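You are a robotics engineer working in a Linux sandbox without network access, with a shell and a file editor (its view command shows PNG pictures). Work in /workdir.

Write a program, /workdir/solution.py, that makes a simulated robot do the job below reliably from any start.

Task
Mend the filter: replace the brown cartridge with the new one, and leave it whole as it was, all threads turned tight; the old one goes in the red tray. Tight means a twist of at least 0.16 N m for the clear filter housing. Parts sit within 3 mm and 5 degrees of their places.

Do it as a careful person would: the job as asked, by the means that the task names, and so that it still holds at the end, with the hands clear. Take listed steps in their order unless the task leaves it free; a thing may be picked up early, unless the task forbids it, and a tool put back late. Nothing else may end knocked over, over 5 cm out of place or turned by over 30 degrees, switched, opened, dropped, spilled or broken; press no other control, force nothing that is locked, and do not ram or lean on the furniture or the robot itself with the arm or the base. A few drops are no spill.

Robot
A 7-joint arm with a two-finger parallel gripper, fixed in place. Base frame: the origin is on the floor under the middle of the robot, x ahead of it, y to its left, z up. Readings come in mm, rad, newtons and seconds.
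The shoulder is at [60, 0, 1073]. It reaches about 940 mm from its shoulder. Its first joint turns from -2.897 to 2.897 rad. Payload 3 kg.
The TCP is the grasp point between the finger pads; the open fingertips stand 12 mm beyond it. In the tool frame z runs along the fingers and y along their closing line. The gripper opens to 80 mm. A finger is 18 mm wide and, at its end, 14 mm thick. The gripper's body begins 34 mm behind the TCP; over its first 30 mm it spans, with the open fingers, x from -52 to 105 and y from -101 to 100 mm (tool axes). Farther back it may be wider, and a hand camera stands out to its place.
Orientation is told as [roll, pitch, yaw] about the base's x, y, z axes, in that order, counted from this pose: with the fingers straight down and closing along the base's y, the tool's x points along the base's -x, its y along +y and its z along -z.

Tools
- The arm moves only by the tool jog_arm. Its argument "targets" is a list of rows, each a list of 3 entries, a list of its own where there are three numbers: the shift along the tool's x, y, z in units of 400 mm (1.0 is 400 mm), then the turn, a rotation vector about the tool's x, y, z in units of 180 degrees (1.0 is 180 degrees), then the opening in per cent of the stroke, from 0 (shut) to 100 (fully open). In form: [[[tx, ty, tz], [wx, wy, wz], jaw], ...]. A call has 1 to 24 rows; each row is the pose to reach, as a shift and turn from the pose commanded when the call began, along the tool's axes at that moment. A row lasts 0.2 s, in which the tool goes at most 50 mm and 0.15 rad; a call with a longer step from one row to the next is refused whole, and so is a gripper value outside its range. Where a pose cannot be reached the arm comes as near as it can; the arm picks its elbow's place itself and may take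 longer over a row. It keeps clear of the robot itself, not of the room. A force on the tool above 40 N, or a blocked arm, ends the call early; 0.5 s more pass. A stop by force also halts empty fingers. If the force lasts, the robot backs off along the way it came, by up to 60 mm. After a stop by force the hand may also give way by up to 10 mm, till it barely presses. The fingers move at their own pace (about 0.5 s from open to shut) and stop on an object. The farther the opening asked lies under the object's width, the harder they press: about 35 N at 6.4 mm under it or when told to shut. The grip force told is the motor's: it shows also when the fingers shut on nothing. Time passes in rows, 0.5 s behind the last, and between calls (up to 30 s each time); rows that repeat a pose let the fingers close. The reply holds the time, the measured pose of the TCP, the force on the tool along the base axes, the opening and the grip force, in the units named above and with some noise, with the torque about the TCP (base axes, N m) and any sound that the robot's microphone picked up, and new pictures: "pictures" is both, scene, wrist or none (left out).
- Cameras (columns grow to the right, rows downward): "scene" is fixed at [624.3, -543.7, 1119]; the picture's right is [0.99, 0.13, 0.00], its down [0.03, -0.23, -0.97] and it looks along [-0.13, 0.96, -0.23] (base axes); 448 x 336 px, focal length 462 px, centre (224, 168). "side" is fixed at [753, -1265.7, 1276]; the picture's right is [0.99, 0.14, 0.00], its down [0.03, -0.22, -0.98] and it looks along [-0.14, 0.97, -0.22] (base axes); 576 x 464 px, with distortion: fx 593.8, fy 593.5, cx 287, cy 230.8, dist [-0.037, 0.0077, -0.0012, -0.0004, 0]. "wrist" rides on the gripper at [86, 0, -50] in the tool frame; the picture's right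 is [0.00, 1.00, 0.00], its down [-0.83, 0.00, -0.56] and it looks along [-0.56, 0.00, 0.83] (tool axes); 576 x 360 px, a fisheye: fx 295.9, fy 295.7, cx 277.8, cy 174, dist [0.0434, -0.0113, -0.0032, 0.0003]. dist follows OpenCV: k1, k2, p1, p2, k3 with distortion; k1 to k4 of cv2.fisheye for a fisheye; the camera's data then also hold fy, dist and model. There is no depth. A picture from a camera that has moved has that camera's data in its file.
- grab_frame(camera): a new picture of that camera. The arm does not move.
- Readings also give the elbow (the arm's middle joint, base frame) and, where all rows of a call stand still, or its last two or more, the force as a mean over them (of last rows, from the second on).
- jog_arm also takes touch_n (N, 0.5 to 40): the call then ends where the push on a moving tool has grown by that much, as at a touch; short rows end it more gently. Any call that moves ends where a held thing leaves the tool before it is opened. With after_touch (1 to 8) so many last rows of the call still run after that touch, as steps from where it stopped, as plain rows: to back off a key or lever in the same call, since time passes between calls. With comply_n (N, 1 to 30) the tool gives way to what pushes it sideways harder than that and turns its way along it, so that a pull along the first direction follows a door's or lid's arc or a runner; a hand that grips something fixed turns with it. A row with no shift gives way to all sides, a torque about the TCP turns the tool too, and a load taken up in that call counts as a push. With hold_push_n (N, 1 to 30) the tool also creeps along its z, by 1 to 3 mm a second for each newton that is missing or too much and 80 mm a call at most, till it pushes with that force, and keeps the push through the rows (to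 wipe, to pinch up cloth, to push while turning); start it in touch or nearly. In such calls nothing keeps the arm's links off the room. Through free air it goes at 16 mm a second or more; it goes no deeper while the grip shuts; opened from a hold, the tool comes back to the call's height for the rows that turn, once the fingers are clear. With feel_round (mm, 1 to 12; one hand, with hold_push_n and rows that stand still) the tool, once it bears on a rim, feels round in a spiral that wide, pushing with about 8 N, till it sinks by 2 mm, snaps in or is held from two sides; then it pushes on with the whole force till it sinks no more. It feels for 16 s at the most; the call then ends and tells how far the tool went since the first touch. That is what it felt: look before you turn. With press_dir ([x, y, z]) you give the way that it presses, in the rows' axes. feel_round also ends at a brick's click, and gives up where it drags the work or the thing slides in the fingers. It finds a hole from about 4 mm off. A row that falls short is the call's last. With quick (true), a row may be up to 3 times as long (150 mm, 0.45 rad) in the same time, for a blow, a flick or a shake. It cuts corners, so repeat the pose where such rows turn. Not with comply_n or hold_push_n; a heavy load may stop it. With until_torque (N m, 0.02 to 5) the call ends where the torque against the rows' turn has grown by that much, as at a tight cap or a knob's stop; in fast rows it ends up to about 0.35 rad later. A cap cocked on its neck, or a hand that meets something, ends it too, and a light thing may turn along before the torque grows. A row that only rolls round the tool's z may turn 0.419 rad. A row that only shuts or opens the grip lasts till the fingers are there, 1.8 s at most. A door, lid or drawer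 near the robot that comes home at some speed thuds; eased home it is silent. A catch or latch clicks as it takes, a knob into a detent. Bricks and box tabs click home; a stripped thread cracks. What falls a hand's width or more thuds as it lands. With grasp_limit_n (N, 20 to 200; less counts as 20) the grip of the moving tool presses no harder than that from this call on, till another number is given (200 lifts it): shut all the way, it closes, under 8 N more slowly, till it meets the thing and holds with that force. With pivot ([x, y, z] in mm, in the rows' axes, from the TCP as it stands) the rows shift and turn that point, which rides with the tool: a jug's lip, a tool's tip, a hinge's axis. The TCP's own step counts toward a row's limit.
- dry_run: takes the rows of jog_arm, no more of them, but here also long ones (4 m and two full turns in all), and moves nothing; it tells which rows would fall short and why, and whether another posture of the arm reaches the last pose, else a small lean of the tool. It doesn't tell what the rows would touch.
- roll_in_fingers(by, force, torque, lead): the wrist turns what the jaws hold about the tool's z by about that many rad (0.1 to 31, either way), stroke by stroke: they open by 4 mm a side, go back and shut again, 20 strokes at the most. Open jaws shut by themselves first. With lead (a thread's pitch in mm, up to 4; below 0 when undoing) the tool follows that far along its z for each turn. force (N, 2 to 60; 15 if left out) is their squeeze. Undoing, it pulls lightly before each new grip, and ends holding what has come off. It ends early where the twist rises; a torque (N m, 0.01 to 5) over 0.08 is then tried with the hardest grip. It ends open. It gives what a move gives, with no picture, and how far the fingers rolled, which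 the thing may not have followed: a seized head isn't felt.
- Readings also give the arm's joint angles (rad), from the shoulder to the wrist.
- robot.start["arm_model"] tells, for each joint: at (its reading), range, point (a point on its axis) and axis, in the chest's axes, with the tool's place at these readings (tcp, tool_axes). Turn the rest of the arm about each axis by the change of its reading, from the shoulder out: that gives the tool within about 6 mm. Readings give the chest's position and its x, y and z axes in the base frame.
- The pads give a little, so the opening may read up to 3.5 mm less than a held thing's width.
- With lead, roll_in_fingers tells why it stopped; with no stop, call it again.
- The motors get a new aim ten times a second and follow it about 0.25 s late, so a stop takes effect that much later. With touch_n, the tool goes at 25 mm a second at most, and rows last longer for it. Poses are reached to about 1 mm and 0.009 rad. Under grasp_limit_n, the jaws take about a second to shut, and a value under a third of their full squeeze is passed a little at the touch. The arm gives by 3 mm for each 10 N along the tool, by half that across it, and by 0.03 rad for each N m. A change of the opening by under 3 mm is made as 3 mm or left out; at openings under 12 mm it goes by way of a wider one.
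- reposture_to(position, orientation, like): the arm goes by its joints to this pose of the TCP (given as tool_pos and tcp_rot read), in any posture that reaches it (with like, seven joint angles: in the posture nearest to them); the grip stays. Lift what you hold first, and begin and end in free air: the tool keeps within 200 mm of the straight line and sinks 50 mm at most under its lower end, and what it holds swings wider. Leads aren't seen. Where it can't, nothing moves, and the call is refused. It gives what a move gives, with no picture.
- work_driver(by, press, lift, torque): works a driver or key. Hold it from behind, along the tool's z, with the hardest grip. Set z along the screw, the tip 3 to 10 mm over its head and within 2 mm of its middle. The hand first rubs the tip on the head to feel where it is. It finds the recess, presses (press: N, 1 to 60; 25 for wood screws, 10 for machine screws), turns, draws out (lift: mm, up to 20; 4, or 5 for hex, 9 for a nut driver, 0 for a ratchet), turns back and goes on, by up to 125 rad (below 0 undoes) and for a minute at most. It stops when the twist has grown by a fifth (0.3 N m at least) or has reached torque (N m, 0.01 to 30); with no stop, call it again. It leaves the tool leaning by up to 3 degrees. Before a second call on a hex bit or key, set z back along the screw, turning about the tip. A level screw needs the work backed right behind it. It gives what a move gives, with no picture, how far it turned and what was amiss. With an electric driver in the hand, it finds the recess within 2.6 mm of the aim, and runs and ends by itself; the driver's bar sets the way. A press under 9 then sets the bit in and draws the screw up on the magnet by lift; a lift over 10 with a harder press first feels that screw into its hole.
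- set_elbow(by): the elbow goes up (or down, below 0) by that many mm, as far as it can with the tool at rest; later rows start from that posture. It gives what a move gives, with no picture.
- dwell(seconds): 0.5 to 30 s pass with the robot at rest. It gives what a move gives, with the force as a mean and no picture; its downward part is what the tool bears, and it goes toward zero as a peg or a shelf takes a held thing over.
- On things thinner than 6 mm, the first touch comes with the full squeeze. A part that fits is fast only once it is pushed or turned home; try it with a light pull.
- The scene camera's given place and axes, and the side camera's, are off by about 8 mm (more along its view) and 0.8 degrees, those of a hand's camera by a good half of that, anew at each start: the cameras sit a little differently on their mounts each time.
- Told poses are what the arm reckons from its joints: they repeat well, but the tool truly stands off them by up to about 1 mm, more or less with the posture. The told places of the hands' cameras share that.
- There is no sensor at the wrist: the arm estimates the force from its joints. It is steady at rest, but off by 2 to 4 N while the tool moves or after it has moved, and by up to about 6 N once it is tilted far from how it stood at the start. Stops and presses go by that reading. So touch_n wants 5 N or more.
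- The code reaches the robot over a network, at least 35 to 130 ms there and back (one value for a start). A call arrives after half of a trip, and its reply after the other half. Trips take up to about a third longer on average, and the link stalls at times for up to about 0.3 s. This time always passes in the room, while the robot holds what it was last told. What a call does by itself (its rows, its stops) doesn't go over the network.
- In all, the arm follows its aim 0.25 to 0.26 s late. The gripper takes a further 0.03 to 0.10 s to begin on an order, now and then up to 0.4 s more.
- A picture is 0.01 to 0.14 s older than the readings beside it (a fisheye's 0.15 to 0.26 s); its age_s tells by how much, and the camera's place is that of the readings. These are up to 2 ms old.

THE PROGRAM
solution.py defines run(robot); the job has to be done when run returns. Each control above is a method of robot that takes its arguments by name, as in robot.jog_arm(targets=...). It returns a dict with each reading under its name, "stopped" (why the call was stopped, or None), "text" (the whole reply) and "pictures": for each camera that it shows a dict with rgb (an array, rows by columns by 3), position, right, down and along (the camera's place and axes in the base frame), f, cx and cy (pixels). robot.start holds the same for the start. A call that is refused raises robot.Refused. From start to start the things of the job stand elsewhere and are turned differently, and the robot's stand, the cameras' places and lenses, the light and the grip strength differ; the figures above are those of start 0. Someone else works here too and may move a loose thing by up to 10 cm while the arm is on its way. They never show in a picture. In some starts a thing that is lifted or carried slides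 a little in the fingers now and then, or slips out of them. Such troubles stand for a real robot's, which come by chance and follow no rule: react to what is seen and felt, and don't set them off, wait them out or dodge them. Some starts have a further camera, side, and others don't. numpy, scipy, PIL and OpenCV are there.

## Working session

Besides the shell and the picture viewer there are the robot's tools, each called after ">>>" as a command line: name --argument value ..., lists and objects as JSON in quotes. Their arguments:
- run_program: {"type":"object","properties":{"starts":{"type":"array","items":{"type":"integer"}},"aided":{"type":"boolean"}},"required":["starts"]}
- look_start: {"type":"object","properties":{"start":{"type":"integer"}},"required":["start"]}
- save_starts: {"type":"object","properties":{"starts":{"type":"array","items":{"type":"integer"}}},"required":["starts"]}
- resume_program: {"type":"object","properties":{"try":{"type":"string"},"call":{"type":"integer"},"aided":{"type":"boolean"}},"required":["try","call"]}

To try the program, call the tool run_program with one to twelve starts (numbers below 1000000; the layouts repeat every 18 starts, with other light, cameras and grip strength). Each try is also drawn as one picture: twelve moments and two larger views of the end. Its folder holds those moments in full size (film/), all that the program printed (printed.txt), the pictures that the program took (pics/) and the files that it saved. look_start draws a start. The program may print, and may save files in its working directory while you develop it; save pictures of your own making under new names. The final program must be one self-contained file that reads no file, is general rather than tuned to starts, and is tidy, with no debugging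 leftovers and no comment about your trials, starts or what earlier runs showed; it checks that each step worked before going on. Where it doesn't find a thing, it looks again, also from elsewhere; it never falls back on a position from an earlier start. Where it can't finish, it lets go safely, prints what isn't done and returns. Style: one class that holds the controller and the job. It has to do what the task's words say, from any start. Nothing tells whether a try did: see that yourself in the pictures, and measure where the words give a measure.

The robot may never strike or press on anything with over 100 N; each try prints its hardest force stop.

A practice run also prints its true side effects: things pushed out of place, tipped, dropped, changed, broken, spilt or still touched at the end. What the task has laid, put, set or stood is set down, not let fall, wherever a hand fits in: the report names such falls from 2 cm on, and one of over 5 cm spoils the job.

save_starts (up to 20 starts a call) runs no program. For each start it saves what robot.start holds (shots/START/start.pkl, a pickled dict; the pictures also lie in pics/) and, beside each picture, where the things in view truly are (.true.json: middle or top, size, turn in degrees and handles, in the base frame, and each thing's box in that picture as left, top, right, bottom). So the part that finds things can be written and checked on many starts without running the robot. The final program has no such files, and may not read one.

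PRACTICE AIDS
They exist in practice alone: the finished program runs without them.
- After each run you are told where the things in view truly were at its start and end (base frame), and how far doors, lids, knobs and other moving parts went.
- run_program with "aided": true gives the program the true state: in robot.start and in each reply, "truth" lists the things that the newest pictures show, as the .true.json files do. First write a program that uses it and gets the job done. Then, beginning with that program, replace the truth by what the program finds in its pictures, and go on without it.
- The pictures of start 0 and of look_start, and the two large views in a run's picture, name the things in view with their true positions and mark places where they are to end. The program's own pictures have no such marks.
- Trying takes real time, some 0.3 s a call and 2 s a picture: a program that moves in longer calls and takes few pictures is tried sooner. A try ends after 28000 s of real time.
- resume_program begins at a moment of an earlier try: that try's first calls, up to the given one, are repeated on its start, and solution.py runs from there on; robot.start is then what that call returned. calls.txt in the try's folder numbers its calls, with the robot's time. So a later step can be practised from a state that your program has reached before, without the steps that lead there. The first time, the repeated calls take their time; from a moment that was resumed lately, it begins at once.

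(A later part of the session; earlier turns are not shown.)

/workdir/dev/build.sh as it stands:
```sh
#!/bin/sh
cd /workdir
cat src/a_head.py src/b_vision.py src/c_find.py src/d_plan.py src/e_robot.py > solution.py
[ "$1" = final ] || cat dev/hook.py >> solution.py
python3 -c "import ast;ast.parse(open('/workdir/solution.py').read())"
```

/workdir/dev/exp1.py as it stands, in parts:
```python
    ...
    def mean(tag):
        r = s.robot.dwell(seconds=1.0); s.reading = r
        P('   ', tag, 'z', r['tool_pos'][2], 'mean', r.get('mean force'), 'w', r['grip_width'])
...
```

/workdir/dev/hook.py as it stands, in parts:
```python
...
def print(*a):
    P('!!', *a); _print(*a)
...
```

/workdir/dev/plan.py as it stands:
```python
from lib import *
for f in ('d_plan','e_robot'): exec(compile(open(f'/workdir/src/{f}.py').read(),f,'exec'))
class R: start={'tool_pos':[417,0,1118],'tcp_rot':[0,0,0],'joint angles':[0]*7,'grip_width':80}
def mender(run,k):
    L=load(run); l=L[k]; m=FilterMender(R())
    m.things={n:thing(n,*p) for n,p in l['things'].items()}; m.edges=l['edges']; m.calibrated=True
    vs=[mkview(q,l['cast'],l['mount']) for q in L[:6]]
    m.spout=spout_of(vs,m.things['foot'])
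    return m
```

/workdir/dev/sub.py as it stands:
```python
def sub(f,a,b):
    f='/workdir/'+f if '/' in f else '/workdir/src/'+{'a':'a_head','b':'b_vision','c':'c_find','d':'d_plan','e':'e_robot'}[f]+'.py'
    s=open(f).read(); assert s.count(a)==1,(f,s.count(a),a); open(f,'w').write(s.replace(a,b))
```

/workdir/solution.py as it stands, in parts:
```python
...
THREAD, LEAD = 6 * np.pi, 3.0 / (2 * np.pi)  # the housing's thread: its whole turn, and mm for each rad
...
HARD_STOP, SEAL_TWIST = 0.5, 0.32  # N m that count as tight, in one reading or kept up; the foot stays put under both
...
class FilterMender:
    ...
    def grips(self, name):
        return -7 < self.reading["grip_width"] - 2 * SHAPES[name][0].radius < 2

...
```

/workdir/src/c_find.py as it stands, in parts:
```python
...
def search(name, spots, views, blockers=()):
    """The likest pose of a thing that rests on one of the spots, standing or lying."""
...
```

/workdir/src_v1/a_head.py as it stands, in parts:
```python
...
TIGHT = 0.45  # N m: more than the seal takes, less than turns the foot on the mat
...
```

```bash
cd /workdir/dev && cat > tz.py <<'EOF'
import re,glob,sys,numpy as np
np.set_printoptions(precision=2,suppress=True,linewidth=220)
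out=[]
for d in sorted(glob.glob('/workdir/runs/0*_start*/trace.txt')):
    run=d.split('/')[3]
    if int(run[:3])<int(sys.argv[1]): continue
    L=open(d).read().split('\n')
    idx=[i for i,l in enumerate(L) if l.startswith('> screw_housing_on')]
    if not idx: continue
    rows=[]
    for l in L[idx[-1]:]:
        if l.startswith('> review'): break
        m=re.match(r'\s+#(\d+) t([\d.]+) n(\d+) (\{.*\})?.* Tz ([-\d.]+) w ([\d.]+)',l)
        if m: rows.append((float(m.group(2)),int(m.group(3)),float(m.group(5)),float(m.group(6)),bool(m.group(4))))
    R=np.array(rows,float)
    if len(R)<30: continue
    small=np.flatnonzero((R[:,1]==2)&(R[:,3]<62)&(R[:,3]>50)&(R[:,4]==0))
    if len(small)<5: continue
    op=(R[:,3]>70)
    before=R[:small[0]][op[:small[0]],2]; after=R[small[-1]+1:,2]
    yaws=[float(m.group(1)) for l in L if 'note True' in l and ' foot ' in l for m in [re.search(r'yaw ([-\d.]+)',l)] if m]
    T=R[small,2]
    print('%-13s L%2d t%4.0f'%(run,int(run.split('start')[1])%18,R[-1,0]),'open %5.2f±%.2f last4 %5.2f after %5.2f first6 %5.2f'%(before.mean(),before.std(),before[-4:].mean(),after.mean(),T[:6].mean()),'n%3d'%len(T),'dyaw %4.0f'%(yaws[-1]-yaws[0] if yaws else 99),T[-10:])
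EOF
python3 tz.py 24
```

```text
024_start100  L10 t 350 open -0.08±0.05 last4 -0.07 after -0.08 first6  0.00 n 29 dyaw   -1 [0.17 0.07 0.11 0.26 0.16 0.16 0.07 0.26 0.34 0.62]
024_start101  L11 t 364 open  0.06±0.07 last4  0.04 after -0.05 first6  0.05 n 28 dyaw    0 [0.19 0.22 0.23 0.35 0.26 0.31 0.24 0.37 0.33 0.72]
024_start102  L12 t 400 open -0.08±0.09 last4 -0.15 after -0.06 first6 -0.06 n 32 dyaw   -1 [0.23 0.27 0.16 0.28 0.11 0.42 0.27 0.21 0.31 0.92]
024_start103  L13 t 406 open -0.02±0.07 last4  0.01 after -0.01 first6 -0.02 n 29 dyaw    0 [0.27 0.19 0.22 0.31 0.35 0.23 0.08 0.24 0.18 0.75]
024_start104  L14 t 412 open -0.12±0.12 last4 -0.13 after -0.18 first6 -0.17 n 28 dyaw   -1 [-0.15 -0.02  0.26 -0.06  0.11 -0.08  0.14  0.2   0.19  0.92]
024_start105  L15 t 350 open  0.04±0.05 last4  0.03 after  0.02 first6  0.06 n 29 dyaw   -1 [0.36 0.24 0.25 0.3  0.32 0.33 0.29 0.27 0.5  0.47]
024_start106  L16 t 355 open -0.01±0.07 last4 -0.08 after -0.03 first6  0.00 n 29 dyaw    0 [0.18 0.17 0.14 0.15 0.17 0.22 0.31 0.21 0.19 0.7 ]
024_start108  L 0 t 360 open  0.02±0.08 last4  0.01 after -0.07 first6 -0.14 n 32 dyaw   -1 [0.14 0.1  0.17 0.14 0.21 0.15 0.37 0.4  0.39 0.69]
024_start109  L 1 t 353 open  0.04±0.06 last4 -0.01 after  0.03 first6  0.04 n 29 dyaw    0 [0.21 0.3  0.27 0.32 0.34 0.35 0.31 0.31 0.36 0.64]
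024_start8    L 8 t 355 open  0.01±0.10 last4 -0.04 after  0.01 first6  0.06 n 29 dyaw   -1 [0.13 0.18 0.19 0.22 0.33 0.43 0.35 0.32 0.38 1.01]
025_start110  L 2 t 479 open  0.11±0.07 last4  0.12 after -0.03 first6  0.06 n 27 dyaw  -55 [0.2  0.25 0.26 0.37 0.25 0.34 0.4  0.42 0.27 0.26]
025_start112  L 4 t 393 open  0.01±0.11 last4  0.11 after -0.05 first6  0.12 n 28 dyaw    0 [0.24 0.21 0.37 0.33 0.38 0.24 0.28 0.22 0.3  0.56]
025_start114  L 6 t 445 open  0.02±0.10 last4  0.02 after -0.03 first6 -0.04 n 31 dyaw   -1 [-0.04 -0.03  0.03  0.16  0.18  0.23  0.31  0.41  0.42  0.62]
025_start115  L 7 t 382 open  0.03±0.06 last4 -0.03 after  0.00 first6  0.00 n 29 dyaw   -1 [0.19 0.19 0.21 0.26 0.24 0.21 0.27 0.29 0.23 0.62]
025_start116  L 8 t 387 open  0.18±0.07 last4  0.14 after  0.23 first6  0.18 n 18 dyaw    0 [0.29 0.2  0.24 0.24 0.26 0.41 0.27 0.37 0.43 0.37]
025_start117  L 9 t 483 open  0.01±0.04 last4  0.03 after  0.07 first6 -0.00 n 29 dyaw   -1 [0.21 0.22 0.19 0.26 0.29 0.27 0.29 0.27 0.31 0.6 ]
025_start118  L10 t 830 open  0.10±0.07 last4  0.08 after  0.04 first6  0.10 n 25 dyaw   -1 [0.22 0.22 0.22 0.3  0.27 0.29 0.31 0.38 0.4  0.41]
025_start119  L11 t 471 open  0.13±0.08 last4  0.14 after  0.12 first6  0.17 n 21 dyaw    0 [0.26 0.13 0.23 0.36 0.3  0.31 0.29 0.42 0.49 0.42]
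025_start120  L12 t 457 open  0.01±0.06 last4 -0.01 after -0.03 first6  0.05 n 31 dyaw   -5 [0.27 0.22 0.26 0.36 0.33 0.31 0.3  0.27 0.43 0.84]
026_start110  L 2 t 395 open  0.04±0.06 last4  0.10 after  0.04 first6  0.14 n 29 dyaw    9 [0.23 0.23 0.16 0.18 0.28 0.3  0.41 0.4  0.38 1.  ]
026_start111  L 3 t 419 open  0.05±0.09 last4  0.04 after  0.08 first6  0.08 n 25 dyaw    0 [0.25 0.21 0.32 0.35 0.27 0.33 0.38 0.31 0.34 0.3 ]
026_start113  L 5 t 359 open -0.01±0.11 last4  0.06 after -0.11 first6 -0.17 n 29 dyaw   -1 [ 0.1   0.04  0.16  0.14  0.09 -0.02 -0.14  0.    0.11  0.64]
026_start118  L10 t 468 open  0.06±0.04 last4  0.01 after  0.03 first6  0.08 n 29 dyaw    0 [0.2  0.22 0.28 0.26 0.29 0.3  0.37 0.34 0.31 0.45]
026_start122  L14 t 439 open -0.07±0.11 last4 -0.03 after -0.10 first6 -0.05 n 29 dyaw   -1 [ 0.03  0.11 -0.02  0.05  0.3   0.19  0.2   0.14  0.19  0.61]
026_start123  L15 t 399 open  0.21±0.06 last4  0.21 after  0.11 first6  0.17 n 25 dyaw    0 [0.24 0.12 0.15 0.21 0.31 0.37 0.37 0.43 0.44 0.57]
026_start124  L16 t 395 open  0.04±0.04 last4  0.05 after  0.02 first6  0.05 n 28 dyaw   -1 [0.22 0.32 0.24 0.3  0.27 0.32 0.42 0.43 0.26 0.34]
026_start125  L17 t 390 open  0.18±0.11 last4  0.12 after  0.19 first6  0.28 n 13 dyaw    0 [0.23 0.19 0.33 0.36 0.33 0.32 0.4  0.29 0.33 0.37]
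026_start126  L 0 t 407 open -0.00±0.08 last4 -0.01 after  0.04 first6 -0.07 n 28 dyaw    0 [0.28 0.35 0.2  0.3  0.32 0.32 0.23 0.3  0.35 0.64]
026_start127  L 1 t 400 open  0.04±0.08 last4  0.02 after  0.01 first6  0.05 n 29 dyaw   -1 [0.14 0.06 0.14 0.18 0.18 0.23 0.3  0.33 0.42 1.09]
026_start17   L17 t 404 open  0.06±0.08 last4  0.10 after  0.01 first6  0.04 n 29 dyaw   -1 [0.41 0.33 0.24 0.34 0.28 0.3  0.12 0.32 0.16 0.63]
027_start132  L 6 t 402 open -0.02±0.06 last4 -0.06 after -0.02 first6 -0.03 n 28 dyaw   -1 [0.08 0.22 0.21 0.23 0.18 0.18 0.25 0.25 0.28 0.53]
027_start135  L 9 t 420 open  0.08±0.08 last4  0.10 after -0.04 first6  0.09 n 28 dyaw   -1 [0.2  0.23 0.16 0.13 0.25 0.34 0.21 0.31 0.13 0.64]
027_start140  L14 t 389 open -0.08±0.05 last4 -0.12 after -0.08 first6 -0.11 n 28 dyaw   -1 [0.1  0.07 0.06 0.1  0.13 0.16 0.14 0.14 0.26 0.59]
027_start153  L 9 t 651 open -0.01±0.08 last4 -0.06 after -0.03 first6  0.04 n 28 dyaw    0 [0.19 0.14 0.16 0.19 0.15 0.3  0.31 0.2  0.42 0.66]
027_start157  L13 t 394 open  0.05±0.08 last4  0.06 after  0.06 first6  0.20 n 27 dyaw    0 [0.18 0.26 0.26 0.22 0.24 0.34 0.37 0.43 0.41 0.43]
027_start158  L14 t 404 open  0.10±0.13 last4  0.03 after  0.05 first6  0.15 n 28 dyaw    0 [0.29 0.24 0.3  0.25 0.26 0.32 0.33 0.34 0.42 0.85]
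027_start168  L 6 t 445 open -0.05±0.07 last4 -0.08 after -0.05 first6  0.14 n 33 dyaw   -8 [0.22 0.17 0.16 0.14 0.33 0.42 0.28 0.49 0.49 0.46]
027_start175  L13 t 413 open  0.03±0.05 last4  0.02 after  0.10 first6  0.03 n 29 dyaw   -2 [0.18 0.23 0.27 0.24 0.17 0.19 0.27 0.3  0.31 0.73]
027_start176  L14 t 402 open -0.12±0.06 last4 -0.15 after -0.12 first6 -0.02 n 29 dyaw   -2 [0.02 0.04 0.05 0.07 0.08 0.08 0.11 0.16 0.16 0.71]
028_start135  L 9 t 427 open  0.04±0.10 last4 -0.02 after  0.06 first6  0.06 n 30 dyaw   -4 [0.11 0.09 0.09 0.16 0.18 0.16 0.26 0.35 0.36 0.95]
028_start140  L14 t 388 open -0.04±0.08 last4  0.01 after -0.02 first6 -0.12 n 28 dyaw    0 [0.14 0.15 0.19 0.16 0.22 0.1  0.08 0.09 0.09 0.63]
028_start150  L 6 t 400 open -0.00±0.07 last4  0.00 after -0.06 first6  0.04 n 28 dyaw   -1 [0.26 0.36 0.4  0.43 0.28 0.31 0.26 0.21 0.2  0.89]
028_start157  L13 t 397 open  0.04±0.07 last4  0.03 after  0.08 first6  0.05 n 29 dyaw   -1 [0.32 0.32 0.26 0.2  0.25 0.29 0.26 0.27 0.29 0.96]
028_start168  L 6 t 396 open  0.02±0.10 last4 -0.02 after -0.09 first6 -0.03 n 28 dyaw    0 [0.16 0.23 0.26 0.26 0.33 0.37 0.38 0.33 0.23 0.53]
031_start139  L13 t 450 open -0.30±0.07 last4 -0.31 after -0.31 first6 -0.20 n 30 dyaw   -3 [-0.08 -0.18 -0.19 -0.19 -0.05  0.07 -0.14  0.01  0.31  0.51]
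031_start171  L 9 t 602 open -0.07±0.05 last4 -0.06 after -0.13 first6 -0.10 n 29 dyaw   -1 [0.2  0.13 0.24 0.15 0.13 0.3  0.21 0.15 0.41 0.93]
031_start200  L 2 t 352 open  0.18±0.08 last4  0.18 after  0.14 first6  0.19 n 21 dyaw    0 [0.08 0.26 0.27 0.31 0.28 0.24 0.39 0.3  0.49 0.44]
031_start202  L 4 t 366 open  0.02±0.09 last4 -0.07 after -0.03 first6 -0.13 n 28 dyaw    0 [0.24 0.35 0.27 0.19 0.24 0.25 0.41 0.35 0.34 1.04]
031_start204  L 6 t 435 open -0.04±0.06 last4 -0.03 after  0.01 first6  0.01 n 29 dyaw    0 [0.3  0.28 0.28 0.22 0.18 0.28 0.28 0.26 0.43 0.71]
031_start205  L 7 t 365 open  0.01±0.10 last4  0.04 after  0.05 first6  0.12 n 23 dyaw    0 [0.21 0.21 0.27 0.35 0.28 0.37 0.37 0.34 0.36 0.39]
031_start206  L 8 t 363 open -0.04±0.07 last4 -0.09 after -0.08 first6 -0.04 n 28 dyaw    0 [0.2  0.2  0.21 0.23 0.26 0.35 0.36 0.34 0.35 0.58]
031_start208  L10 t 373 open -0.08±0.09 last4 -0.13 after -0.08 first6  0.05 n 29 dyaw   -1 [0.05 0.1  0.07 0.23 0.26 0.28 0.23 0.23 0.17 0.94]
033_start203  L 5 t 593 open -0.04±0.07 last4 -0.04 after -0.06 first6 -0.00 n 29 dyaw   -1 [0.12 0.09 0.04 0.14 0.23 0.18 0.13 0.23 0.44 0.85]
035_start201  L 3 t 873 open  0.01±0.09 last4  0.00 after -0.02 first6 -0.12 n 29 dyaw   -2 [0.06 0.15 0.23 0.31 0.34 0.35 0.36 0.31 0.22 0.53]
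036_start20   L 2 t 831 open -0.14±0.07 last4 -0.13 after -0.19 first6 -0.15 n 34 dyaw  -11 [0.12 0.13 0.15 0.35 0.38 0.35 0.38 0.4  0.26 0.4 ]
036_start24   L 6 t 493 open -0.03±0.10 last4 -0.02 after -0.04 first6 -0.21 n 31 dyaw   -1 [-0.02  0.01  0.07  0.14  0.12  0.14  0.12  0.31  0.26  0.92]
036_start28   L10 t 350 open  0.21±0.07 last4  0.20 after  0.17 first6  0.24 n 22 dyaw    0 [0.24 0.18 0.24 0.23 0.36 0.38 0.32 0.42 0.34 0.32]
036_start30   L12 t 354 open  0.06±0.06 last4  0.02 after  0.13 first6  0.14 n 28 dyaw    0 [0.31 0.23 0.26 0.24 0.28 0.39 0.4  0.42 0.23 0.37]
036_start32   L14 t 714 open -0.03±0.10 last4 -0.07 after -0.16 first6  0.02 n 29 dyaw    0 [0.08 0.15 0.17 0.11 0.18 0.19 0.16 0.2  0.26 0.62]
```

```bash
cd /workdir/dev && cat > tz2.py <<'EOF'
import re,glob,sys,numpy as np,pickle
np.set_printoptions(precision=2,suppress=True,linewidth=220)
data=[]
for d in sorted(glob.glob('/workdir/runs/0*_start*/trace.txt')):
    run=d.split('/')[3]
    if int(run[:3])<24: continue
    L=open(d).read().split('\n')
    allr=[]; idx=None
    for l in L:
        if l.startswith('> screw_housing_on'): idx=len(allr); end=None
        if l.startswith('> review') and idx is not None and end is None: end=len(allr)
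        m=re.match(r'\s+#(\d+) t([\d.]+) n(\d+) (\{.*\})?.* Tz ([-\d.]+) w ([\d.]+)',l)
        if m: allr.append((float(m.group(2)),int(m.group(3)),float(m.group(5)),float(m.group(6)),bool(m.group(4))))
    if idx is None: continue
    A=np.array(allr,float); R=A[idx:end]
    if len(R)<30: continue
    small=np.flatnonzero((R[:,1]==2)&(R[:,3]<62)&(R[:,3]>50)&(R[:,4]==0))
    if len(small)<5: continue
    data.append((run,A,R,small))
pickle.dump(data,open('tz.pkl','wb'))
prof=[];free=[];grip=[]
for run,A,R,small in data:
    op=R[:,3]>70; pre=np.arange(len(R))<small[0]; b=R[op&pre,2].mean(); T=R[small,2]-b
    free.append((R[pre&(R[:,1]==22)&(R[:,3]<62),2]-b).mean()); grip.append((R[pre&(R[:,1]==3)&(R[:,3]<62),2]-b).mean())
    if T[-1]>0.5 and len(T)>=28 and T[-2]<0.45: prof.append(T[-28:])
P=np.array(prof); print(len(P)); print('mean',P.mean(0)); print('std',P.std(0)); print('last8 means',np.sort(P[:,-10:-2].mean(1)))
print('free-run',np.mean(free),np.std(free),'grip',np.mean(grip),np.std(grip))
# noise autocorrelation vs. time lag, open hand
lags=[];prods=[]
for run,A,R,small in data:
    o=R[R[:,3]>70]; x=o[:,2]-o[:,2].mean()
    for i in range(len(o)):
        for j in range(i,len(o)): lags.append(o[j,0]-o[i,0]); prods.append((x[i]-x[j])**2/2)
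lags=np.array(lags);prods=np.array(prods)
for a,b in ((0.1,1.2),(1.2,2),(2,3),(3,5),(5,8),(8,12),(12,20),(20,40),(40,80),(80,150)):
    m=(lags>=a)&(lags<b); print(a,b,m.sum(),'semivar sd %.3f'%np.sqrt(prods[m].mean()))
for run,A,R,small in data:
    if run in('031_start139','036_start28','026_start125','036_start20'):
        o=A[A[:,3]>62]; print(run,np.array([c[:,2].mean() for c in np.array_split(o,14)]))
EOF
python3 tz2.py
```

```text
39
mean [-0.02 -0.   -0.02 -0.01  0.01  0.01  0.01  0.02  0.01  0.02  0.03  0.05  0.08  0.09  0.11  0.12  0.14  0.15  0.17  0.18  0.19  0.23  0.24  0.25  0.25  0.28  0.29  0.74]
std [0.1  0.11 0.09 0.09 0.07 0.08 0.07 0.08 0.08 0.07 0.07 0.08 0.09 0.09 0.07 0.07 0.07 0.08 0.09 0.09 0.08 0.1  0.08 0.1  0.11 0.08 0.09 0.17]
last8 means [0.05 0.13 0.14 0.15 0.15 0.16 0.17 0.18 0.18 0.19 0.19 0.19 0.19 0.2  0.2  0.2  0.21 0.21 0.21 0.22 0.23 0.24 0.24 0.24 0.24 0.25 0.25 0.26 0.26 0.26 0.27 0.27 0.28 0.28 0.29 0.31 0.32 0.33 0.42]
free-run -0.006661016949152544 0.04772968026948045 grip -0.004059322033898306 0.03119771351163289
0.1 1.2 626 semivar sd 0.053
1.2 2 157 semivar sd 0.072
2 3 546 semivar sd 0.079
3 5 618 semivar sd 0.089
5 8 636 semivar sd 0.087
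8 12 1065 semivar sd 0.080
12 20 1856 semivar sd 0.081
20 40 4232 semivar sd 0.085
40 80 4571 semivar sd 0.084
80 150 1977 semivar sd 0.091
026_start125 [0.09 0.14 0.24 0.13 0.16 0.19 0.16 0.18 0.18 0.11 0.21 0.19 0.18 0.15]
031_start139 [-0.25 -0.26 -0.34 -0.16 -0.28 -0.28 -0.33 -0.21 -0.21 -0.31 -0.33 -0.25 -0.36 -0.3 ]
036_start20 [-0.06 -0.02 -0.07 -0.09 -0.02 -0.08 -0.18 -0.2  -0.14 -0.17 -0.09 -0.15 -0.16 -0.18]
036_start28 [0.13 0.18 0.16 0.15 0.17 0.13 0.21 0.19 0.18 0.2  0.19 0.25 0.16 0.2 ]
```

```bash
cd /workdir/dev && cat > tz3.py <<'EOF'
import numpy as np
rng=np.random.default_rng(0)
def sim(rule,late=0.,drag=.5,sig=.085,N=6000):
    res=[]
    for _ in range(N):
        s=sig*rng.uniform(.75,1.3); b=rng.normal()*s/3.3; stop=.055+late+rng.normal()*.03+(rng.random()<.12)*.09; x=rng.normal()*s; tw=[0.]*3; first=True
        for k in range(1,200):
            e=-.8+.03*k; x=.6*x+.8*s*rng.normal()
            true=.30*np.clip((e-stop+.56)/.56,0,1) if e<stop else (rng.uniform(.4,1.) if first else drag)
            first=first and e<stop
            tw.append(true+x+b)
            if rule(e,tw): break
        res.append((true,max(e-stop,0)))
    r=np.array(res); return 'loose %.2f%%  <0.2 %.2f%%  foot>5deg %.2f%%  >10deg %.2f%%'%(100*(r[:,0]<.165).mean(),100*(r[:,0]<.2).mean(),100*(r[:,1]>.087+.03).mean(),100*(r[:,1]>.175+.03).mean())
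def mk(hi,lo,extra,n=3):
    def rule(e,t):
        lim=np.interp(e,(-.25,.05),(hi,lo)); return t[-1]>lim+extra or np.mean(t[-n:])>lim
    return rule
for name,rule in (('old, zeroed',lambda e,t:t[-1]>.5 or np.mean(([0]*8+t)[-8:])>.32),('.5 .35 .1',mk(.5,.35,.1)),('.5 .35 .15',mk(.5,.35,.15)),('.5 .38 .12',mk(.5,.38,.12))):
    for kw in ({},dict(late=.6),dict(late=-.5),dict(drag=.4)): print('%-12s %-16s'%(name,kw),sim(rule,**kw))
EOF
python3 tz3.py
```

```text
old, zeroed  {}               loose 0.05%  <0.2 0.33%  foot>5deg 3.70%  >10deg 0.23%
old, zeroed  {'late': 0.6}    loose 0.07%  <0.2 0.35%  foot>5deg 3.70%  >10deg 0.33%
old, zeroed  {'late': -0.5}   loose 0.08%  <0.2 0.20%  foot>5deg 3.98%  >10deg 0.33%
old, zeroed  {'drag': 0.4}    loose 0.20%  <0.2 0.45%  foot>5deg 9.25%  >10deg 3.30%
.5 .35 .1    {}               loose 0.00%  <0.2 0.10%  foot>5deg 0.62%  >10deg 0.03%
.5 .35 .1    {'late': 0.6}    loose 0.68%  <0.2 2.22%  foot>5deg 0.53%  >10deg 0.10%
.5 .35 .1    {'late': -0.5}   loose 0.00%  <0.2 0.00%  foot>5deg 17.23%  >10deg 10.08%
.5 .35 .1    {'drag': 0.4}    loose 0.00%  <0.2 0.08%  foot>5deg 3.70%  >10deg 1.42%
.5 .35 .15   {}               loose 0.02%  <0.2 0.13%  foot>5deg 0.52%  >10deg 0.02%
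.5 .35 .15   {'late': 0.6}    loose 0.65%  <0.2 2.00%  foot>5deg 0.67%  >10deg 0.07%
.5 .35 .15   {'late': -0.5}   loose 0.00%  <0.2 0.00%  foot>5deg 20.17%  >10deg 11.40%
.5 .35 .15   {'drag': 0.4}    loose 0.00%  <0.2 0.07%  foot>5deg 4.23%  >10deg 1.90%
.5 .38 .12   {}               loose 0.00%  <0.2 0.12%  foot>5deg 1.23%  >10deg 0.27%
.5 .38 .12   {'late': 0.6}    loose 0.28%  <0.2 0.95%  foot>5deg 1.40%  >10deg 0.32%
.5 .38 .12   {'late': -0.5}   loose 0.00%  <0.2 0.03%  foot>5deg 19.02%  >10deg 10.87%
.5 .38 .12   {'drag': 0.4}    loose 0.00%  <0.2 0.05%  foot>5deg 7.63%  >10deg 4.25%
```

```bash
cd /workdir/dev && sed -i '/^for name,rule/,$d' tz3.py && cat >> tz3.py <<'EOF'
for name,rule in (('.42 .36 .12',mk(.42,.36,.12)),('.38 .38 .12',mk(.38,.38,.12)),('.43 .33 .12 n4',mk(.43,.33,.12,4)),('.4 .34 .15 n4',mk(.4,.34,.15,4)),('.36 .36 .14 n4',mk(.36,.36,.14,4))):
    for kw in ({},dict(late=.6),dict(late=-.5),dict(drag=.4)): print('%-15s %-16s'%(name,kw),sim(rule,**kw))
EOF
python3 tz3.py
```

```text
.42 .36 .12     {}               loose 0.10%  <0.2 0.45%  foot>5deg 0.65%  >10deg 0.12%
.42 .36 .12     {'late': 0.6}    loose 0.57%  <0.2 1.78%  foot>5deg 0.58%  >10deg 0.13%
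.42 .36 .12     {'late': -0.5}   loose 0.05%  <0.2 0.22%  foot>5deg 4.03%  >10deg 1.28%
.42 .36 .12     {'drag': 0.4}    loose 0.08%  <0.2 0.48%  foot>5deg 4.70%  >10deg 2.48%
.38 .38 .12     {}               loose 0.25%  <0.2 0.75%  foot>5deg 1.47%  >10deg 0.25%
.38 .38 .12     {'late': 0.6}    loose 0.32%  <0.2 0.93%  foot>5deg 1.58%  >10deg 0.30%
.38 .38 .12     {'late': -0.5}   loose 0.15%  <0.2 0.73%  foot>5deg 1.47%  >10deg 0.33%
.38 .38 .12     {'drag': 0.4}    loose 0.30%  <0.2 0.92%  foot>5deg 6.97%  >10deg 3.98%
.43 .33 .12 n4  {}               loose 0.07%  <0.2 0.28%  foot>5deg 0.37%  >10deg 0.03%
.43 .33 .12 n4  {'late': 0.6}    loose 0.52%  <0.2 2.03%  foot>5deg 0.57%  >10deg 0.08%
.43 .33 .12 n4  {'late': -0.5}   loose 0.02%  <0.2 0.08%  foot>5deg 6.88%  >10deg 2.50%
.43 .33 .12 n4  {'drag': 0.4}    loose 0.03%  <0.2 0.28%  foot>5deg 3.03%  >10deg 1.25%
.4 .34 .15 n4   {}               loose 0.08%  <0.2 0.35%  foot>5deg 0.73%  >10deg 0.12%
.4 .34 .15 n4   {'late': 0.6}    loose 0.45%  <0.2 1.33%  foot>5deg 0.83%  >10deg 0.10%
.4 .34 .15 n4   {'late': -0.5}   loose 0.02%  <0.2 0.20%  foot>5deg 3.88%  >10deg 1.03%
.4 .34 .15 n4   {'drag': 0.4}    loose 0.02%  <0.2 0.27%  foot>5deg 3.65%  >10deg 1.95%
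.36 .36 .14 n4  {}               loose 0.20%  <0.2 0.57%  foot>5deg 1.48%  >10deg 0.30%
.36 .36 .14 n4  {'late': 0.6}    loose 0.20%  <0.2 0.75%  foot>5deg 1.00%  >10deg 0.22%
.36 .36 .14 n4  {'late': -0.5}   loose 0.12%  <0.2 0.87%  foot>5deg 1.40%  >10deg 0.18%
.36 .36 .14 n4  {'drag': 0.4}    loose 0.27%  <0.2 0.78%  foot>5deg 5.82%  >10deg 3.22%
```

```bash
cd /workdir/dev && python3 - <<'EOF'
from sub import sub
sub('a','from collections import namedtuple','from collections import deque, namedtuple')
sub('a','''HARD_STOP, SEAL_TWIST = 0.5, 0.32  # N m that count as tight, in one reading or kept up; the foot stays put under both
''','''TIGHT = (0.44, 0.34)  # N m, kept up, that count as tight before and at the thread's end; the foot stays put under them
''')
sub('e','''        self.engaged = THREAD  # how far the housing is screwed on
''','''        self.engaged = THREAD  # how far the housing is screwed on
        self.idle_twists = deque(maxlen=22)  # the last readings with an empty hand: they tell the reading's zero
''')
sub('e','''        self.aim = position, rotation
        if self.held and not self.grips(self.held.name):
''','''        self.aim = position, rotation
        if not self.held:
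            self.idle_twists.append(self.reading["ft_torque"][2])
        elif not self.grips(self.held.name):
''')
sub('e','''            twists.append(self.reading["ft_torque"][2])
            if twists[-1] > HARD_STOP or np.mean(twists[-8:]) > SEAL_TWIST:
''','''            twists.append(self.reading["ft_torque"][2] - np.mean(self.idle_twists))
            if max(np.mean(twists[-4:]), twists[-1] - 0.13) > np.interp(self.engaged - THREAD, (-0.25, 0.05), TIGHT):
''')
sub('e','twists, firm = [0.0] * 8, False','twists, firm = [0.0] * 4, False')
EOF
grep -n "HARD_STOP\|SEAL_TWIST" ../src/*.py hook.py fault.py; ./build.sh; cat gully.py >> ../solution.py; echo "SHARE = 0.6" >> ../solution.py
```

```text
(no output)
```

>>> run_program --starts '[23,25,33,20,28,125,116,139]' --aided true

```text
start 23: the program ran to its end; ended at 606 s after 338 calls; force stops 0; side effects: none; picture: runs/037_start23/film.png
truly, at the start (base frame, mm): new cartridge middle [381.0, 586.0, 789.0], turned -99.0 degrees; clear filter housing middle [541.0, 435.0, 830.0], turned -45.0 degrees; brown cartridge middle [541.0, 435.0, 823.0], turned -45.0 degrees; red tray top [686.0, 297.0, 742.0], turned -45.0 degrees; filter foot middle [553.0, 429.0, 771.0], turned -45.0 degrees; blue filter mat middle [544.0, 438.0, 734.0], turned -45.0 degrees; red tray middle [686.0, 297.0, 753.0], turned -45.0 degrees
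truly, at the end (base frame, mm): new cartridge middle [540.0, 434.0, 823.0], turned 141.0 degrees; clear filter housing middle [540.0, 434.0, 830.0], turned -167.0 degrees; brown cartridge middle [684.0, 296.0, 793.0], turned -48.0 degrees; red tray top [686.0, 297.0, 742.0], turned -45.0 degrees; filter foot middle [552.0, 428.0, 771.0], turned -45.0 degrees; blue filter mat middle [544.0, 438.0, 734.0], turned -45.0 degrees
Setback: the housing slipped out of the fingers.
Setback: the new cartridge slipped out of the fingers.
Setback: the new cartridge slipped out of the fingers.
CANNOT LAY
The filter is mended.
END t=606 calls=338 pics=53 cpu=58

start 25: the program ran to its end; ended at 675 s after 361 calls; force stops 1, the hardest at 67 N; side effects: none; picture: runs/037_start25/film.png
truly, at the start (base frame, mm): new cartridge middle [284.0, 556.0, 789.0], turned 140.0 degrees; clear filter housing middle [470.0, 435.0, 830.0], turned -45.0 degrees; brown cartridge middle [470.0, 435.0, 823.0], turned -45.0 degrees; red tray top [615.0, 297.0, 742.0], turned -45.0 degrees
truly, at the end (base frame, mm): new cartridge middle [470.0, 436.0, 823.0], turned -175.0 degrees; clear filter housing middle [470.0, 436.0, 830.0], turned 6.0 degrees; brown cartridge middle [615.0, 299.0, 793.0], turned -49.0 degrees; red tray top [615.0, 298.0, 742.0], turned -45.0 degrees; filter foot middle [482.0, 430.0, 771.0], turned -47.0 degrees; blue filter mat middle [474.0, 439.0, 734.0], turned -45.0 degrees
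truly, parts that move: pizza box lid flap turns from 90 (shut) to 0 (open) degrees: 0 at the start, 0 to 0 on the way, 0 at the end
Setback: stopped in row 21: the force on the tool passed its limit at 67 N (the readings are from after the stop); the commanded pose is now the measured one.
Setback: the arm fell short of a pose.
The filter is mended.
END t=675 calls=361 pics=53 cpu=46

start 33: the program ran to its end; ended at 576 s after 336 calls; force stops 0; side effects: none; picture: runs/037_start33/film.png
truly, at the start (base frame, mm): new cartridge middle [503.0, 474.0, 789.0], turned 140.0 degrees; clear filter housing middle [541.0, 364.0, 830.0], turned -45.0 degrees; brown cartridge middle [541.0, 364.0, 823.0], turned -45.0 degrees; red tray top [686.0, 226.0, 742.0], turned -45.0 degrees; filter foot middle [553.0, 358.0, 771.0], turned -45.0 degrees; blue filter mat middle [544.0, 368.0, 734.0], turned -45.0 degrees; red tray middle [686.0, 226.0, 753.0], turned -45.0 degrees
truly, at the end (base frame, mm): new cartridge middle [539.0, 365.0, 823.0], turned -12.0 degrees; clear filter housing middle [539.0, 365.0, 830.0], turned 5.0 degrees; brown cartridge middle [684.0, 226.0, 793.0], turned -47.0 degrees; red tray top [685.0, 226.0, 742.0], turned -45.0 degrees; filter foot middle [551.0, 359.0, 771.0], turned -45.0 degrees; blue filter mat middle [544.0, 368.0, 734.0], turned -45.0 degrees
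CANNOT LAY
Setback: the arm fell short of a pose.
The filter is mended.
END t=576 calls=336 pics=51 cpu=47

start 20: the program ran to its end; ended at 388 s after 222 calls; force stops 0; side effects: none; picture: runs/037_start20/film.png
truly, at the start (base frame, mm): new cartridge middle [470.0, 681.0, 789.0], turned -107.0 degrees; clear filter housing middle [576.0, 470.0, 830.0], turned -45.0 degrees; brown cartridge middle [576.0, 470.0, 823.0], turned -45.0 degrees; red tray top [721.0, 332.0, 742.0], turned -45.0 degrees
truly, at the end (base frame, mm): new cartridge middle [574.0, 470.0, 823.0], turned -110.0 degrees; clear filter housing middle [575.0, 470.0, 830.0], turned 4.0 degrees; brown cartridge middle [722.0, 333.0, 793.0], turned -46.0 degrees; red tray top [721.0, 332.0, 742.0], turned -45.0 degrees; filter foot middle [587.0, 463.0, 771.0], turned -46.0 degrees; blue filter mat middle [579.0, 474.0, 734.0], turned -45.0 degrees
CANNOT LAY
The filter is mended.
END t=388 calls=222 pics=28 cpu=18

start 28: the program ran to its end; ended at 367 s after 218 calls; force stops 0; side effects: none; picture: runs/037_start28/film.png
truly, at the start (base frame, mm): new cartridge middle [289.0, 578.0, 789.0], turned -26.0 degrees; clear filter housing middle [470.0, 506.0, 830.0], turned -45.0 degrees; brown cartridge middle [470.0, 506.0, 823.0], turned -45.0 degrees; red tray top [615.0, 368.0, 742.0], turned -45.0 degrees; red tray middle [615.0, 368.0, 753.0], turned -45.0 degrees; filter foot middle [482.0, 500.0, 771.0], turned -45.0 degrees; blue filter mat middle [474.0, 509.0, 734.0], turned -45.0 degrees
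truly, at the end (base frame, mm): new cartridge middle [471.0, 507.0, 823.0], turned -30.0 degrees; clear filter housing middle [471.0, 507.0, 830.0], turned 33.0 degrees; brown cartridge middle [619.0, 372.0, 793.0], turned -48.0 degrees; red tray top [616.0, 368.0, 742.0], turned -45.0 degrees; filter foot middle [483.0, 501.0, 771.0], turned -45.0 degrees; blue filter mat middle [474.0, 510.0, 734.0], turned -45.0 degrees
CANNOT LAY
The filter is mended.
END t=367 calls=218 pics=28 cpu=20

start 125: the program ran to its end; ended at 516 s after 292 calls; force stops 0; side effects: none; picture: runs/037_start125/film.png
truly, at the start (base frame, mm): new cartridge middle [547.0, 690.0, 789.0], turned -65.0 degrees; clear filter housing middle [612.0, 506.0, 830.0], turned -45.0 degrees; brown cartridge middle [612.0, 506.0, 823.0], turned -45.0 degrees; red tray top [757.0, 368.0, 742.0], turned -45.0 degrees
truly, at the end (base frame, mm): new cartridge middle [611.0, 505.0, 823.0], turned -63.0 degrees; clear filter housing middle [620.0, 708.0, 759.0], turned 55.0 degrees; brown cartridge middle [757.0, 367.0, 793.0], turned -46.0 degrees; red tray top [757.0, 368.0, 742.0], turned -45.0 degrees; filter foot middle [624.0, 499.0, 771.0], turned -45.0 degrees; blue filter mat middle [615.0, 509.0, 734.0], turned -45.0 degrees
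GULLY housing [-139.  149.] r 901
Setback: the housing lies where the hand can't take it.
Setback: the housing lies where the hand can't take it.
Setback: the housing lies where the hand can't take it.
Setback: the housing lies where the hand can't take it.
Setback: the housing lies where the hand can't take it.
Setback: the housing lies where the hand can't take it.
Setback: the housing lies where the hand can't take it.
Setback: the housing lies where the hand can't take it.
Setback: the housing lies where the hand can't take it.
Not done: screw the housing on tight.
END t=516 calls=292 pics=60 cpu=39

start 116: the program ran to its end; ended at 467 s after 275 calls; force stops 0; side effects: none; picture: runs/037_start116/film.png
truly, at the start (base frame, mm): new cartridge middle [514.0, 674.0, 789.0], turned 144.0 degrees; clear filter housing middle [612.0, 506.0, 830.0], turned -45.0 degrees; brown cartridge middle [612.0, 506.0, 823.0], turned -45.0 degrees; red tray top [757.0, 368.0, 742.0], turned -45.0 degrees
truly, at the end (base frame, mm): new cartridge middle [613.0, 506.0, 823.0], turned 145.0 degrees; clear filter housing middle [583.0, 752.0, 759.0], turned -141.0 degrees; brown cartridge middle [758.0, 369.0, 793.0], turned -45.0 degrees; red tray top [757.0, 368.0, 742.0], turned -45.0 degrees; filter foot middle [624.0, 500.0, 771.0], turned -45.0 degrees; blue filter mat middle [615.0, 509.0, 734.0], turned -45.0 degrees
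GULLY housing [-197.  153.] r 917
Setback: the housing lies where the hand can't take it.
Setback: the housing lies where the hand can't take it.
Setback: the housing lies where the hand can't take it.
Setback: the housing lies where the hand can't take it.
Setback: the housing lies where the hand can't take it.
Setback: the housing lies where the hand can't take it.
Setback: the housing lies where the hand can't take it.
Setback: the housing lies where the hand can't take it.
Setback: the housing lies where the hand can't take it.
Not done: screw the housing on tight.
END t=467 calls=275 pics=57 cpu=36

start 139: the program ran to its end; ended at 557 s after 321 calls; force stops 0; side effects: none; picture: runs/037_start139/film.png
truly, at the start (base frame, mm): new cartridge middle [359.0, 557.0, 750.0], turned 128.0 degrees; clear filter housing middle [647.0, 470.0, 830.0], turned -45.0 degrees; brown cartridge middle [647.0, 470.0, 823.0], turned -45.0 degrees; red tray top [792.0, 332.0, 742.0], turned -45.0 degrees
truly, at the end (base frame, mm): new cartridge middle [649.0, 471.0, 823.0], turned -27.0 degrees; clear filter housing middle [648.0, 471.0, 830.0], turned 3.0 degrees; brown cartridge middle [795.0, 334.0, 793.0], turned -45.0 degrees; red tray top [792.0, 333.0, 742.0], turned -45.0 degrees; filter foot middle [661.0, 465.0, 771.0], turned -46.0 degrees; blue filter mat middle [651.0, 474.0, 734.0], turned -45.0 degrees
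Setback: the new cartridge slipped out of the fingers.
Setback: the new cartridge slipped out of the fingers.
CANNOT LAY
The filter is mended.
END t=557 calls=321 pics=48 cpu=31
```

```bash
cd /workdir/dev && grep -n -B22 -A12 "Setback: stopped in row 21" ../runs/037_start25/trace.txt | cut -c1-230; echo; grep -n -B8 -A8 "fell short" ../runs/037_start33/trace.txt | cut -c1-230; python3 tz.py 37; python3 swivel.py all 37
```

```text
159-  #121 t229.0 n20 {'touch_n': 6} [308.2, 556.5, 791.3] [0.0, -0.7, -0.138] F [-0.5, 2.8, 4.0] Tz -0.2 w 0.0 q [ 2.04  0.88 -0.8   2.02 -0.27  0.46  1.84] elb [ -15.  276. 1230.] stopped in row 13: the force on the tool changed
160-  #122 t232.7 n15 {'hold_push_n': 7, 'press_dir': [0.644217687237691, -0.0, 0.7648421872844883]} [336.6, 576.9, 791.4] [-0.002, -0.7, -0.138] F [2.6, 1.9, 9.6] Tz -0.27 w 0.0 q [ 1.96  0.92 -0.76  1.91 -0.25  0.48  1.79] elb [
161-  #123 t236.4 n15 {'hold_push_n': 7, 'press_dir': [0.644217687237691, 0.0015296833547796054, 0.7648406576006237]} [363.4, 596.4, 782.7] [0.0, -0.7, -0.138] F [1.6, 1.6, 3.5] Tz -0.09 w 0.0 q [ 1.86  0.98 -0.73  1.79 -0.23  0.5
162-  #124 t237.6 n3  [363.4, 596.5, 822.4] [-0.002, -0.7, -0.138] F [2.4, 2.0, 1.2] Tz -0.32 w 0.0 q [ 1.89  0.9  -0.76  1.83 -0.25  0.54  1.72] elb [  24.  288. 1223.]  
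163-> review cpu 16
164-  #125 t239.0 n3  [363.3, 596.6, 822.4] [-0.002, -0.7, -0.138] F [1.9, 2.1, 1.2] Tz -0.33 w 24.0 q [ 1.89  0.9  -0.76  1.83 -0.25  0.54  1.72] elb [  24.  288. 1223.]  
165-  #126 t240.6 n5  [363.1, 596.0, 954.5] [0.0, -0.7, -0.138] F [2.1, 2.2, 1.8] Tz -0.28 w 24.0 q [ 1.99  0.65 -0.87  1.86 -0.32  0.72  1.63] elb [  24.  238. 1293.]  
166-  #127 t245.7 n22  [482.5, 288.3, 1133.3] [0.0, 0.072, 1.288] F [1.2, 1.4, 0.9] Tz -0.03 w 80.0 q [ 1.19 -0.13 -0.55  2.03 -0.12  1.29 -0.6 ] elb [ 110.    9. 1396.]  
167-  #128 t246.5 n1  [482.4, 288.4, 1133.3] [0.0, 0.072, 1.288] F [1.2, 1.5, 0.8] Tz -0.03 w 80.0 q [ 1.19 -0.13 -0.54  2.03 -0.12  1.29 -0.6 ] elb [ 110.    9. 1396.]  
168-  #129 pic 19
169-  #130 t249.1 n9  [394.2, 361.8, 1134.4] [0.004, 0.072, 0.798] F [0.8, -0.5, 1.2] Tz 0.0 w 80.0 q [ 1.22 -0.18 -0.37  2.08 -0.06  1.3   0.08] elb [  95.    9. 1398.]  
170-  #131 t249.9 n1  [394.3, 361.8, 1134.3] [0.004, 0.072, 0.798] F [0.8, -0.5, 1.2] Tz 0.0 w 80.0 q [ 1.22 -0.18 -0.37  2.08 -0.06  1.3   0.08] elb [  95.    9. 1398.]  
171-  #132 pic 20
172-  #133 t252.5 n9  [319.8, 450.1, 1134.2] [0.001, 0.068, 0.288] F [-1.5, 1.9, 1.2] Tz -0.09 w 80.0 q [ 1.26 -0.1  -0.22  2.    0.03  1.28  0.74] elb [  92.   42. 1395.]  
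173-  #134 t253.4 n1  [319.9, 450.0, 1134.0] [0.002, 0.07, 0.288] F [-1.6, 1.8, 1.2] Tz -0.1 w 80.0 q [ 1.26 -0.1  -0.22  2.    0.03  1.28  0.74] elb [  92.   42. 1395.]  
174-  #135 pic 21
175-   note True p21 foot [468.64 438.44 766.4 ] [0. 0. 1.] 0.88 true [482.0, 429.0, 771.0] tilt 0 yaw -45.0
176-   note True p21 tray [614.06 300.26 769.44] [0.7  0.71 0.  ] 0.96 true [615.0, 297.0, 753.0] tilt 0 yaw -45.0
177-   note True p21 housing [403.74 572.72 808.7 ] [0. 0. 1.] 0.90 true [406.0, 570.0, 807.0] tilt 0 yaw 21.0
178-   note True p21 new cartridge [355.78 557.13 759.06] [-0.58  0.82  0.  ] 0.91 true [358.0, 555.0, 758.0] tilt 90 yaw 35.0
179-   note True p21 brown cartridge [614.69 302.22 794.8 ] [0. 0. 1.] 0.77 true [615.0, 299.0, 793.0] tilt 0 yaw -49.0
180-  #136 t258.9 n21  [348.2, 551.4, 842.6] [0.004, -0.007, -0.409] F [-2.6, 0.6, 6.5] Tz -0.06 w 0.0 q [ 1.34  0.56 -0.26  1.94  0.21  0.67  1.36] elb [ 134.  224. 1299.] stopped in row 21: the force on the tool passed its limit
181:!! Setback: stopped in row 21: the force on the tool passed its limit at 67 N (the readings are from after the stop); the commanded pose is now the measured one.
182-> review cpu 17
183-  #137 t260.3 n3  [348.2, 551.2, 842.6] [0.01, -0.002, -0.407] F [-0.6, 1.5, 2.4] Tz -0.12 w 24.0 q [ 1.34  0.55 -0.26  1.95  0.22  0.66  1.35] elb [ 134.  223. 1300.]  
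184-  #138 t262.0 n5  [349.0, 550.9, 953.6] [-0.003, -0.004, -0.407] F [0.4, 1.3, 0.7] Tz 0.04 w 24.0 q [ 1.36  0.36 -0.29  1.91  0.13  0.89  1.41] elb [ 122.  178. 1340.]  
185-  #139 t267.3 n22  [461.8, 310.2, 1134.2] [0.004, 0.072, 1.285] F [-1.0, 2.2, 0.6] Tz 0.0 w 80.0 q [ 0.93 -0.13 -0.24  2.04 -0.07  1.29 -0.58] elb [  99.   19. 1397.]  
186-  #140 t268.1 n1  [461.8, 310.1, 1134.1] [0.004, 0.073, 1.293] F [-0.6, 1.8, 1.1] Tz 0.09 w 80.0 q [ 0.93 -0.13 -0.24  2.04 -0.07  1.29 -0.58] elb [  99.   19. 1397.]  
187-  #141 t268.9 n1  [461.8, 310.1, 1134.1] [0.004, 0.073, 1.293] F [-0.6, 1.8, 1.0] Tz 0.09 w 80.0 q [ 0.93 -0.13 -0.24  2.04 -0.07  1.29 -0.58] elb [  99.   19. 1397.]  
188-  #142 pic 22
189-  #143 t271.7 n9  [372.2, 383.5, 1133.5] [-0.002, 0.073, 0.794] F [-0.6, 0.7, 2.1] Tz -0.02 w 80.0 q [ 1.08 -0.16 -0.18  2.07 -0.02  1.3   0.11] elb [  88.   19. 1398.]  
190-  #144 t272.6 n1  [372.2, 383.4, 1133.5] [-0.002, 0.073, 0.794] F [-0.7, 0.8, 2.1] Tz -0.02 w 80.0 q [ 1.08 -0.16 -0.18  2.07 -0.02  1.3   0.11] elb [  88.   19. 1398.]  
191-  #145 pic 23
192-  #146 t275.3 n9  [299.2, 471.4, 1134.1] [-0.002, 0.067, 0.286] F [0.3, 1.3, 2.2] Tz 0.02 w 80.0 q [ 1.13 -0.07 -0.04  1.98  0.04  1.28  0.79] elb [  89.   53. 1394.]  
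193-  #147 t276.1 n1  [299.3, 471.3, 1134.2] [0.0, 0.067, 0.286] F [0.3, 1.2, 2.3] Tz 0.02 w 80.0 q [ 1.13 -0.07 -0.04  1.98  0.04  1.28  0.79] elb [  89.   53. 1394.]  

247-  #183 t333.5 n3  [250.9, 536.2, 810.1] [0.009, -0.974, 0.466] F [-2.4, -0.3, 2.1] Tz -0.1 w 63.9 q [ 2.18  1.   -0.58  2.12  1.41 -0.49 -0.01] elb [ -78.  274. 1186.]  
248-  #184 t334.8 n4  [250.7, 536.3, 864.9] [-0.014, -0.976, 0.485] F [-2.1, 0.7, -0.1] Tz 0.02 w 63.9 q [ 2.16  0.84 -0.56  2.13  1.55 -0.53 -0.28] elb [ -60.  259. 1232.]  
249-  #185 t335.6 n1  [250.6, 536.3, 864.7] [-0.014, -0.978, 0.485] F [-2.1, 0.8, -0.2] Tz 0.02 w 63.9 q [ 2.16  0.84 -0.56  2.13  1.55 -0.53 -0.28] elb [ -60.  259. 1232.]  
250-  #186 pic 30
251-   note True p30 new cartridge [252.39 538.64 781.64] [0. 0. 1.] 0.90 true [255.0, 539.0, 781.0] tilt 0 yaw -7.0
252-> fit_part new cartridge cpu 36
253-> approach new cartridge cpu 36
254-  #187 t338.1 n15  [251.6, 537.1, 932.3] [0.003, -0.489, 0.608] F [-2.2, -0.2, 0.0] Tz 0.01 w 63.9 q [ 1.7   0.53 -0.38  1.75  2.85 -0.57 -2.13] elb [  62.  227. 1308.]  
255:!! Setback: the arm fell short of a pose.
256-> review cpu 36
257-  #188 t339.5 n3  [251.5, 537.2, 932.4] [0.004, -0.487, 0.608] F [-2.1, -0.2, 0.2] Tz 0.0 w 79.9 q [ 1.7   0.53 -0.38  1.74  2.85 -0.57 -2.13] elb [  62.  227. 1308.]  
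258-  #189 t340.2 n2  [251.9, 535.8, 941.3] [0.012, -0.494, 0.604] F [-2.4, -0.5, -1.8] Tz -0.19 w 79.9 q [ 1.7   0.5  -0.37  1.75  2.85 -0.57 -2.13] elb [  62.  222. 1313.]  
259-  #190 t344.8 n0 {'position': [221.53456391431692, 452.00285912924426, 1123.0], 'orientation': [0, 0, 1.2275664365041705], 'like': [1.2275664365041705, 0, 0, 2.1, 0, 1.1, 0]} [221.8, 451.6, 1123.1] [-0.002, -0.003, 1.225] F [-
260-  #191 t348.6 n16  [530.8, 237.1, 1132.5] [-0.001, 0.068, 1.283] F [-2.0, 0.8, 1.8] Tz 0.08 w 79.9 q [ 0.87 -0.08 -0.37  1.98 -0.08  1.28 -0.76] elb [ 116.   20. 1394.]  
261-  #192 t349.3 n1  [530.7, 237.2, 1132.5] [-0.001, 0.068, 1.283] F [-2.0, 0.9, 1.9] Tz 0.08 w 79.9 q [ 0.87 -0.08 -0.37  1.98 -0.08  1.28 -0.76] elb [ 116.   20. 1394.]  
262-  #193 pic 31
263-  #194 t351.7 n9  [443.2, 310.7, 1133.1] [0.0, 0.075, 0.789] F [-1.6, 0.2, -0.3] Tz 0.14 w 79.9 q [ 0.92 -0.16 -0.22  2.07 -0.04  1.3  -0.07] elb [  92.   12. 1398.]  
037_start139  L13 t 543 open -0.26±0.08 last4 -0.22 after -0.32 first6 -0.24 n 29 dyaw   -1 [ 0.13 -0.04 -0.14 -0.29 -0.16 -0.11 -0.03 -0.07  0.2   0.49]
037_start20   L 2 t 373 open -0.12±0.07 last4 -0.18 after -0.23 first6 -0.16 n 28 dyaw   -1 [0.04 0.09 0.02 0.09 0.1  0.13 0.12 0.1  0.1  0.46]
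037_start23   L 5 t 591 open  0.10±0.05 last4  0.04 after  0.06 first6  0.10 n 28 dyaw    0 [0.35 0.35 0.41 0.33 0.37 0.39 0.46 0.44 0.46 0.53]
037_start25   L 7 t 660 open  0.06±0.07 last4  0.01 after  0.01 first6  0.08 n 29 dyaw   -2 [0.31 0.28 0.3  0.34 0.38 0.38 0.34 0.3  0.43 0.63]
037_start28   L10 t 351 open  0.16±0.06 last4  0.13 after  0.20 first6  0.25 n 27 dyaw    0 [0.57 0.38 0.41 0.43 0.47 0.43 0.42 0.43 0.46 0.69]
037_start33   L15 t 562 open  0.07±0.09 last4  0.09 after  0.12 first6  0.13 n 28 dyaw   -1 [0.31 0.41 0.32 0.33 0.2  0.29 0.32 0.38 0.35 0.77]
037_start116  L 8 swivel -0.63  0.37 end -0.17 |q3| 0.87 |q5| 0.66 q6min 0.02 q7 -2.88 1.24
037_start125  L17 swivel -0.70  0.76 end  0.02 |q3| 0.95 |q5| 0.79 q6min -0.01 q7 -2.85 1.36
037_start139  L13 swivel -0.68  0.39 end -0.09 |q3| 0.81 |q5| 2.31 q6min 0.21 q7 -2.78 1.70
037_start20   L 2 swivel -0.65  0.00 end -0.08 |q3| 0.83 |q5| 0.74 q6min 0.73 q7 -2.88 1.40
037_start23   L 5 swivel -0.49  0.92 end  0.01 |q3| 1.10 |q5| 0.93 q6min -0.01 q7 -2.98 2.06
037_start25   L 7 swivel -0.56  0.83 end  0.03 |q3| 1.07 |q5| 2.86 q6min -0.57 q7 -2.88 2.09
037_start28   L10 swivel -0.62  0.01 end  0.01 |q3| 0.89 |q5| 0.67 q6min 0.65 q7 -2.68 1.41
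037_start33   L15 swivel -0.75  0.78 end  0.03 |q3| 0.91 |q5| 2.85 q6min -0.57 q7 -2.89 1.41
```

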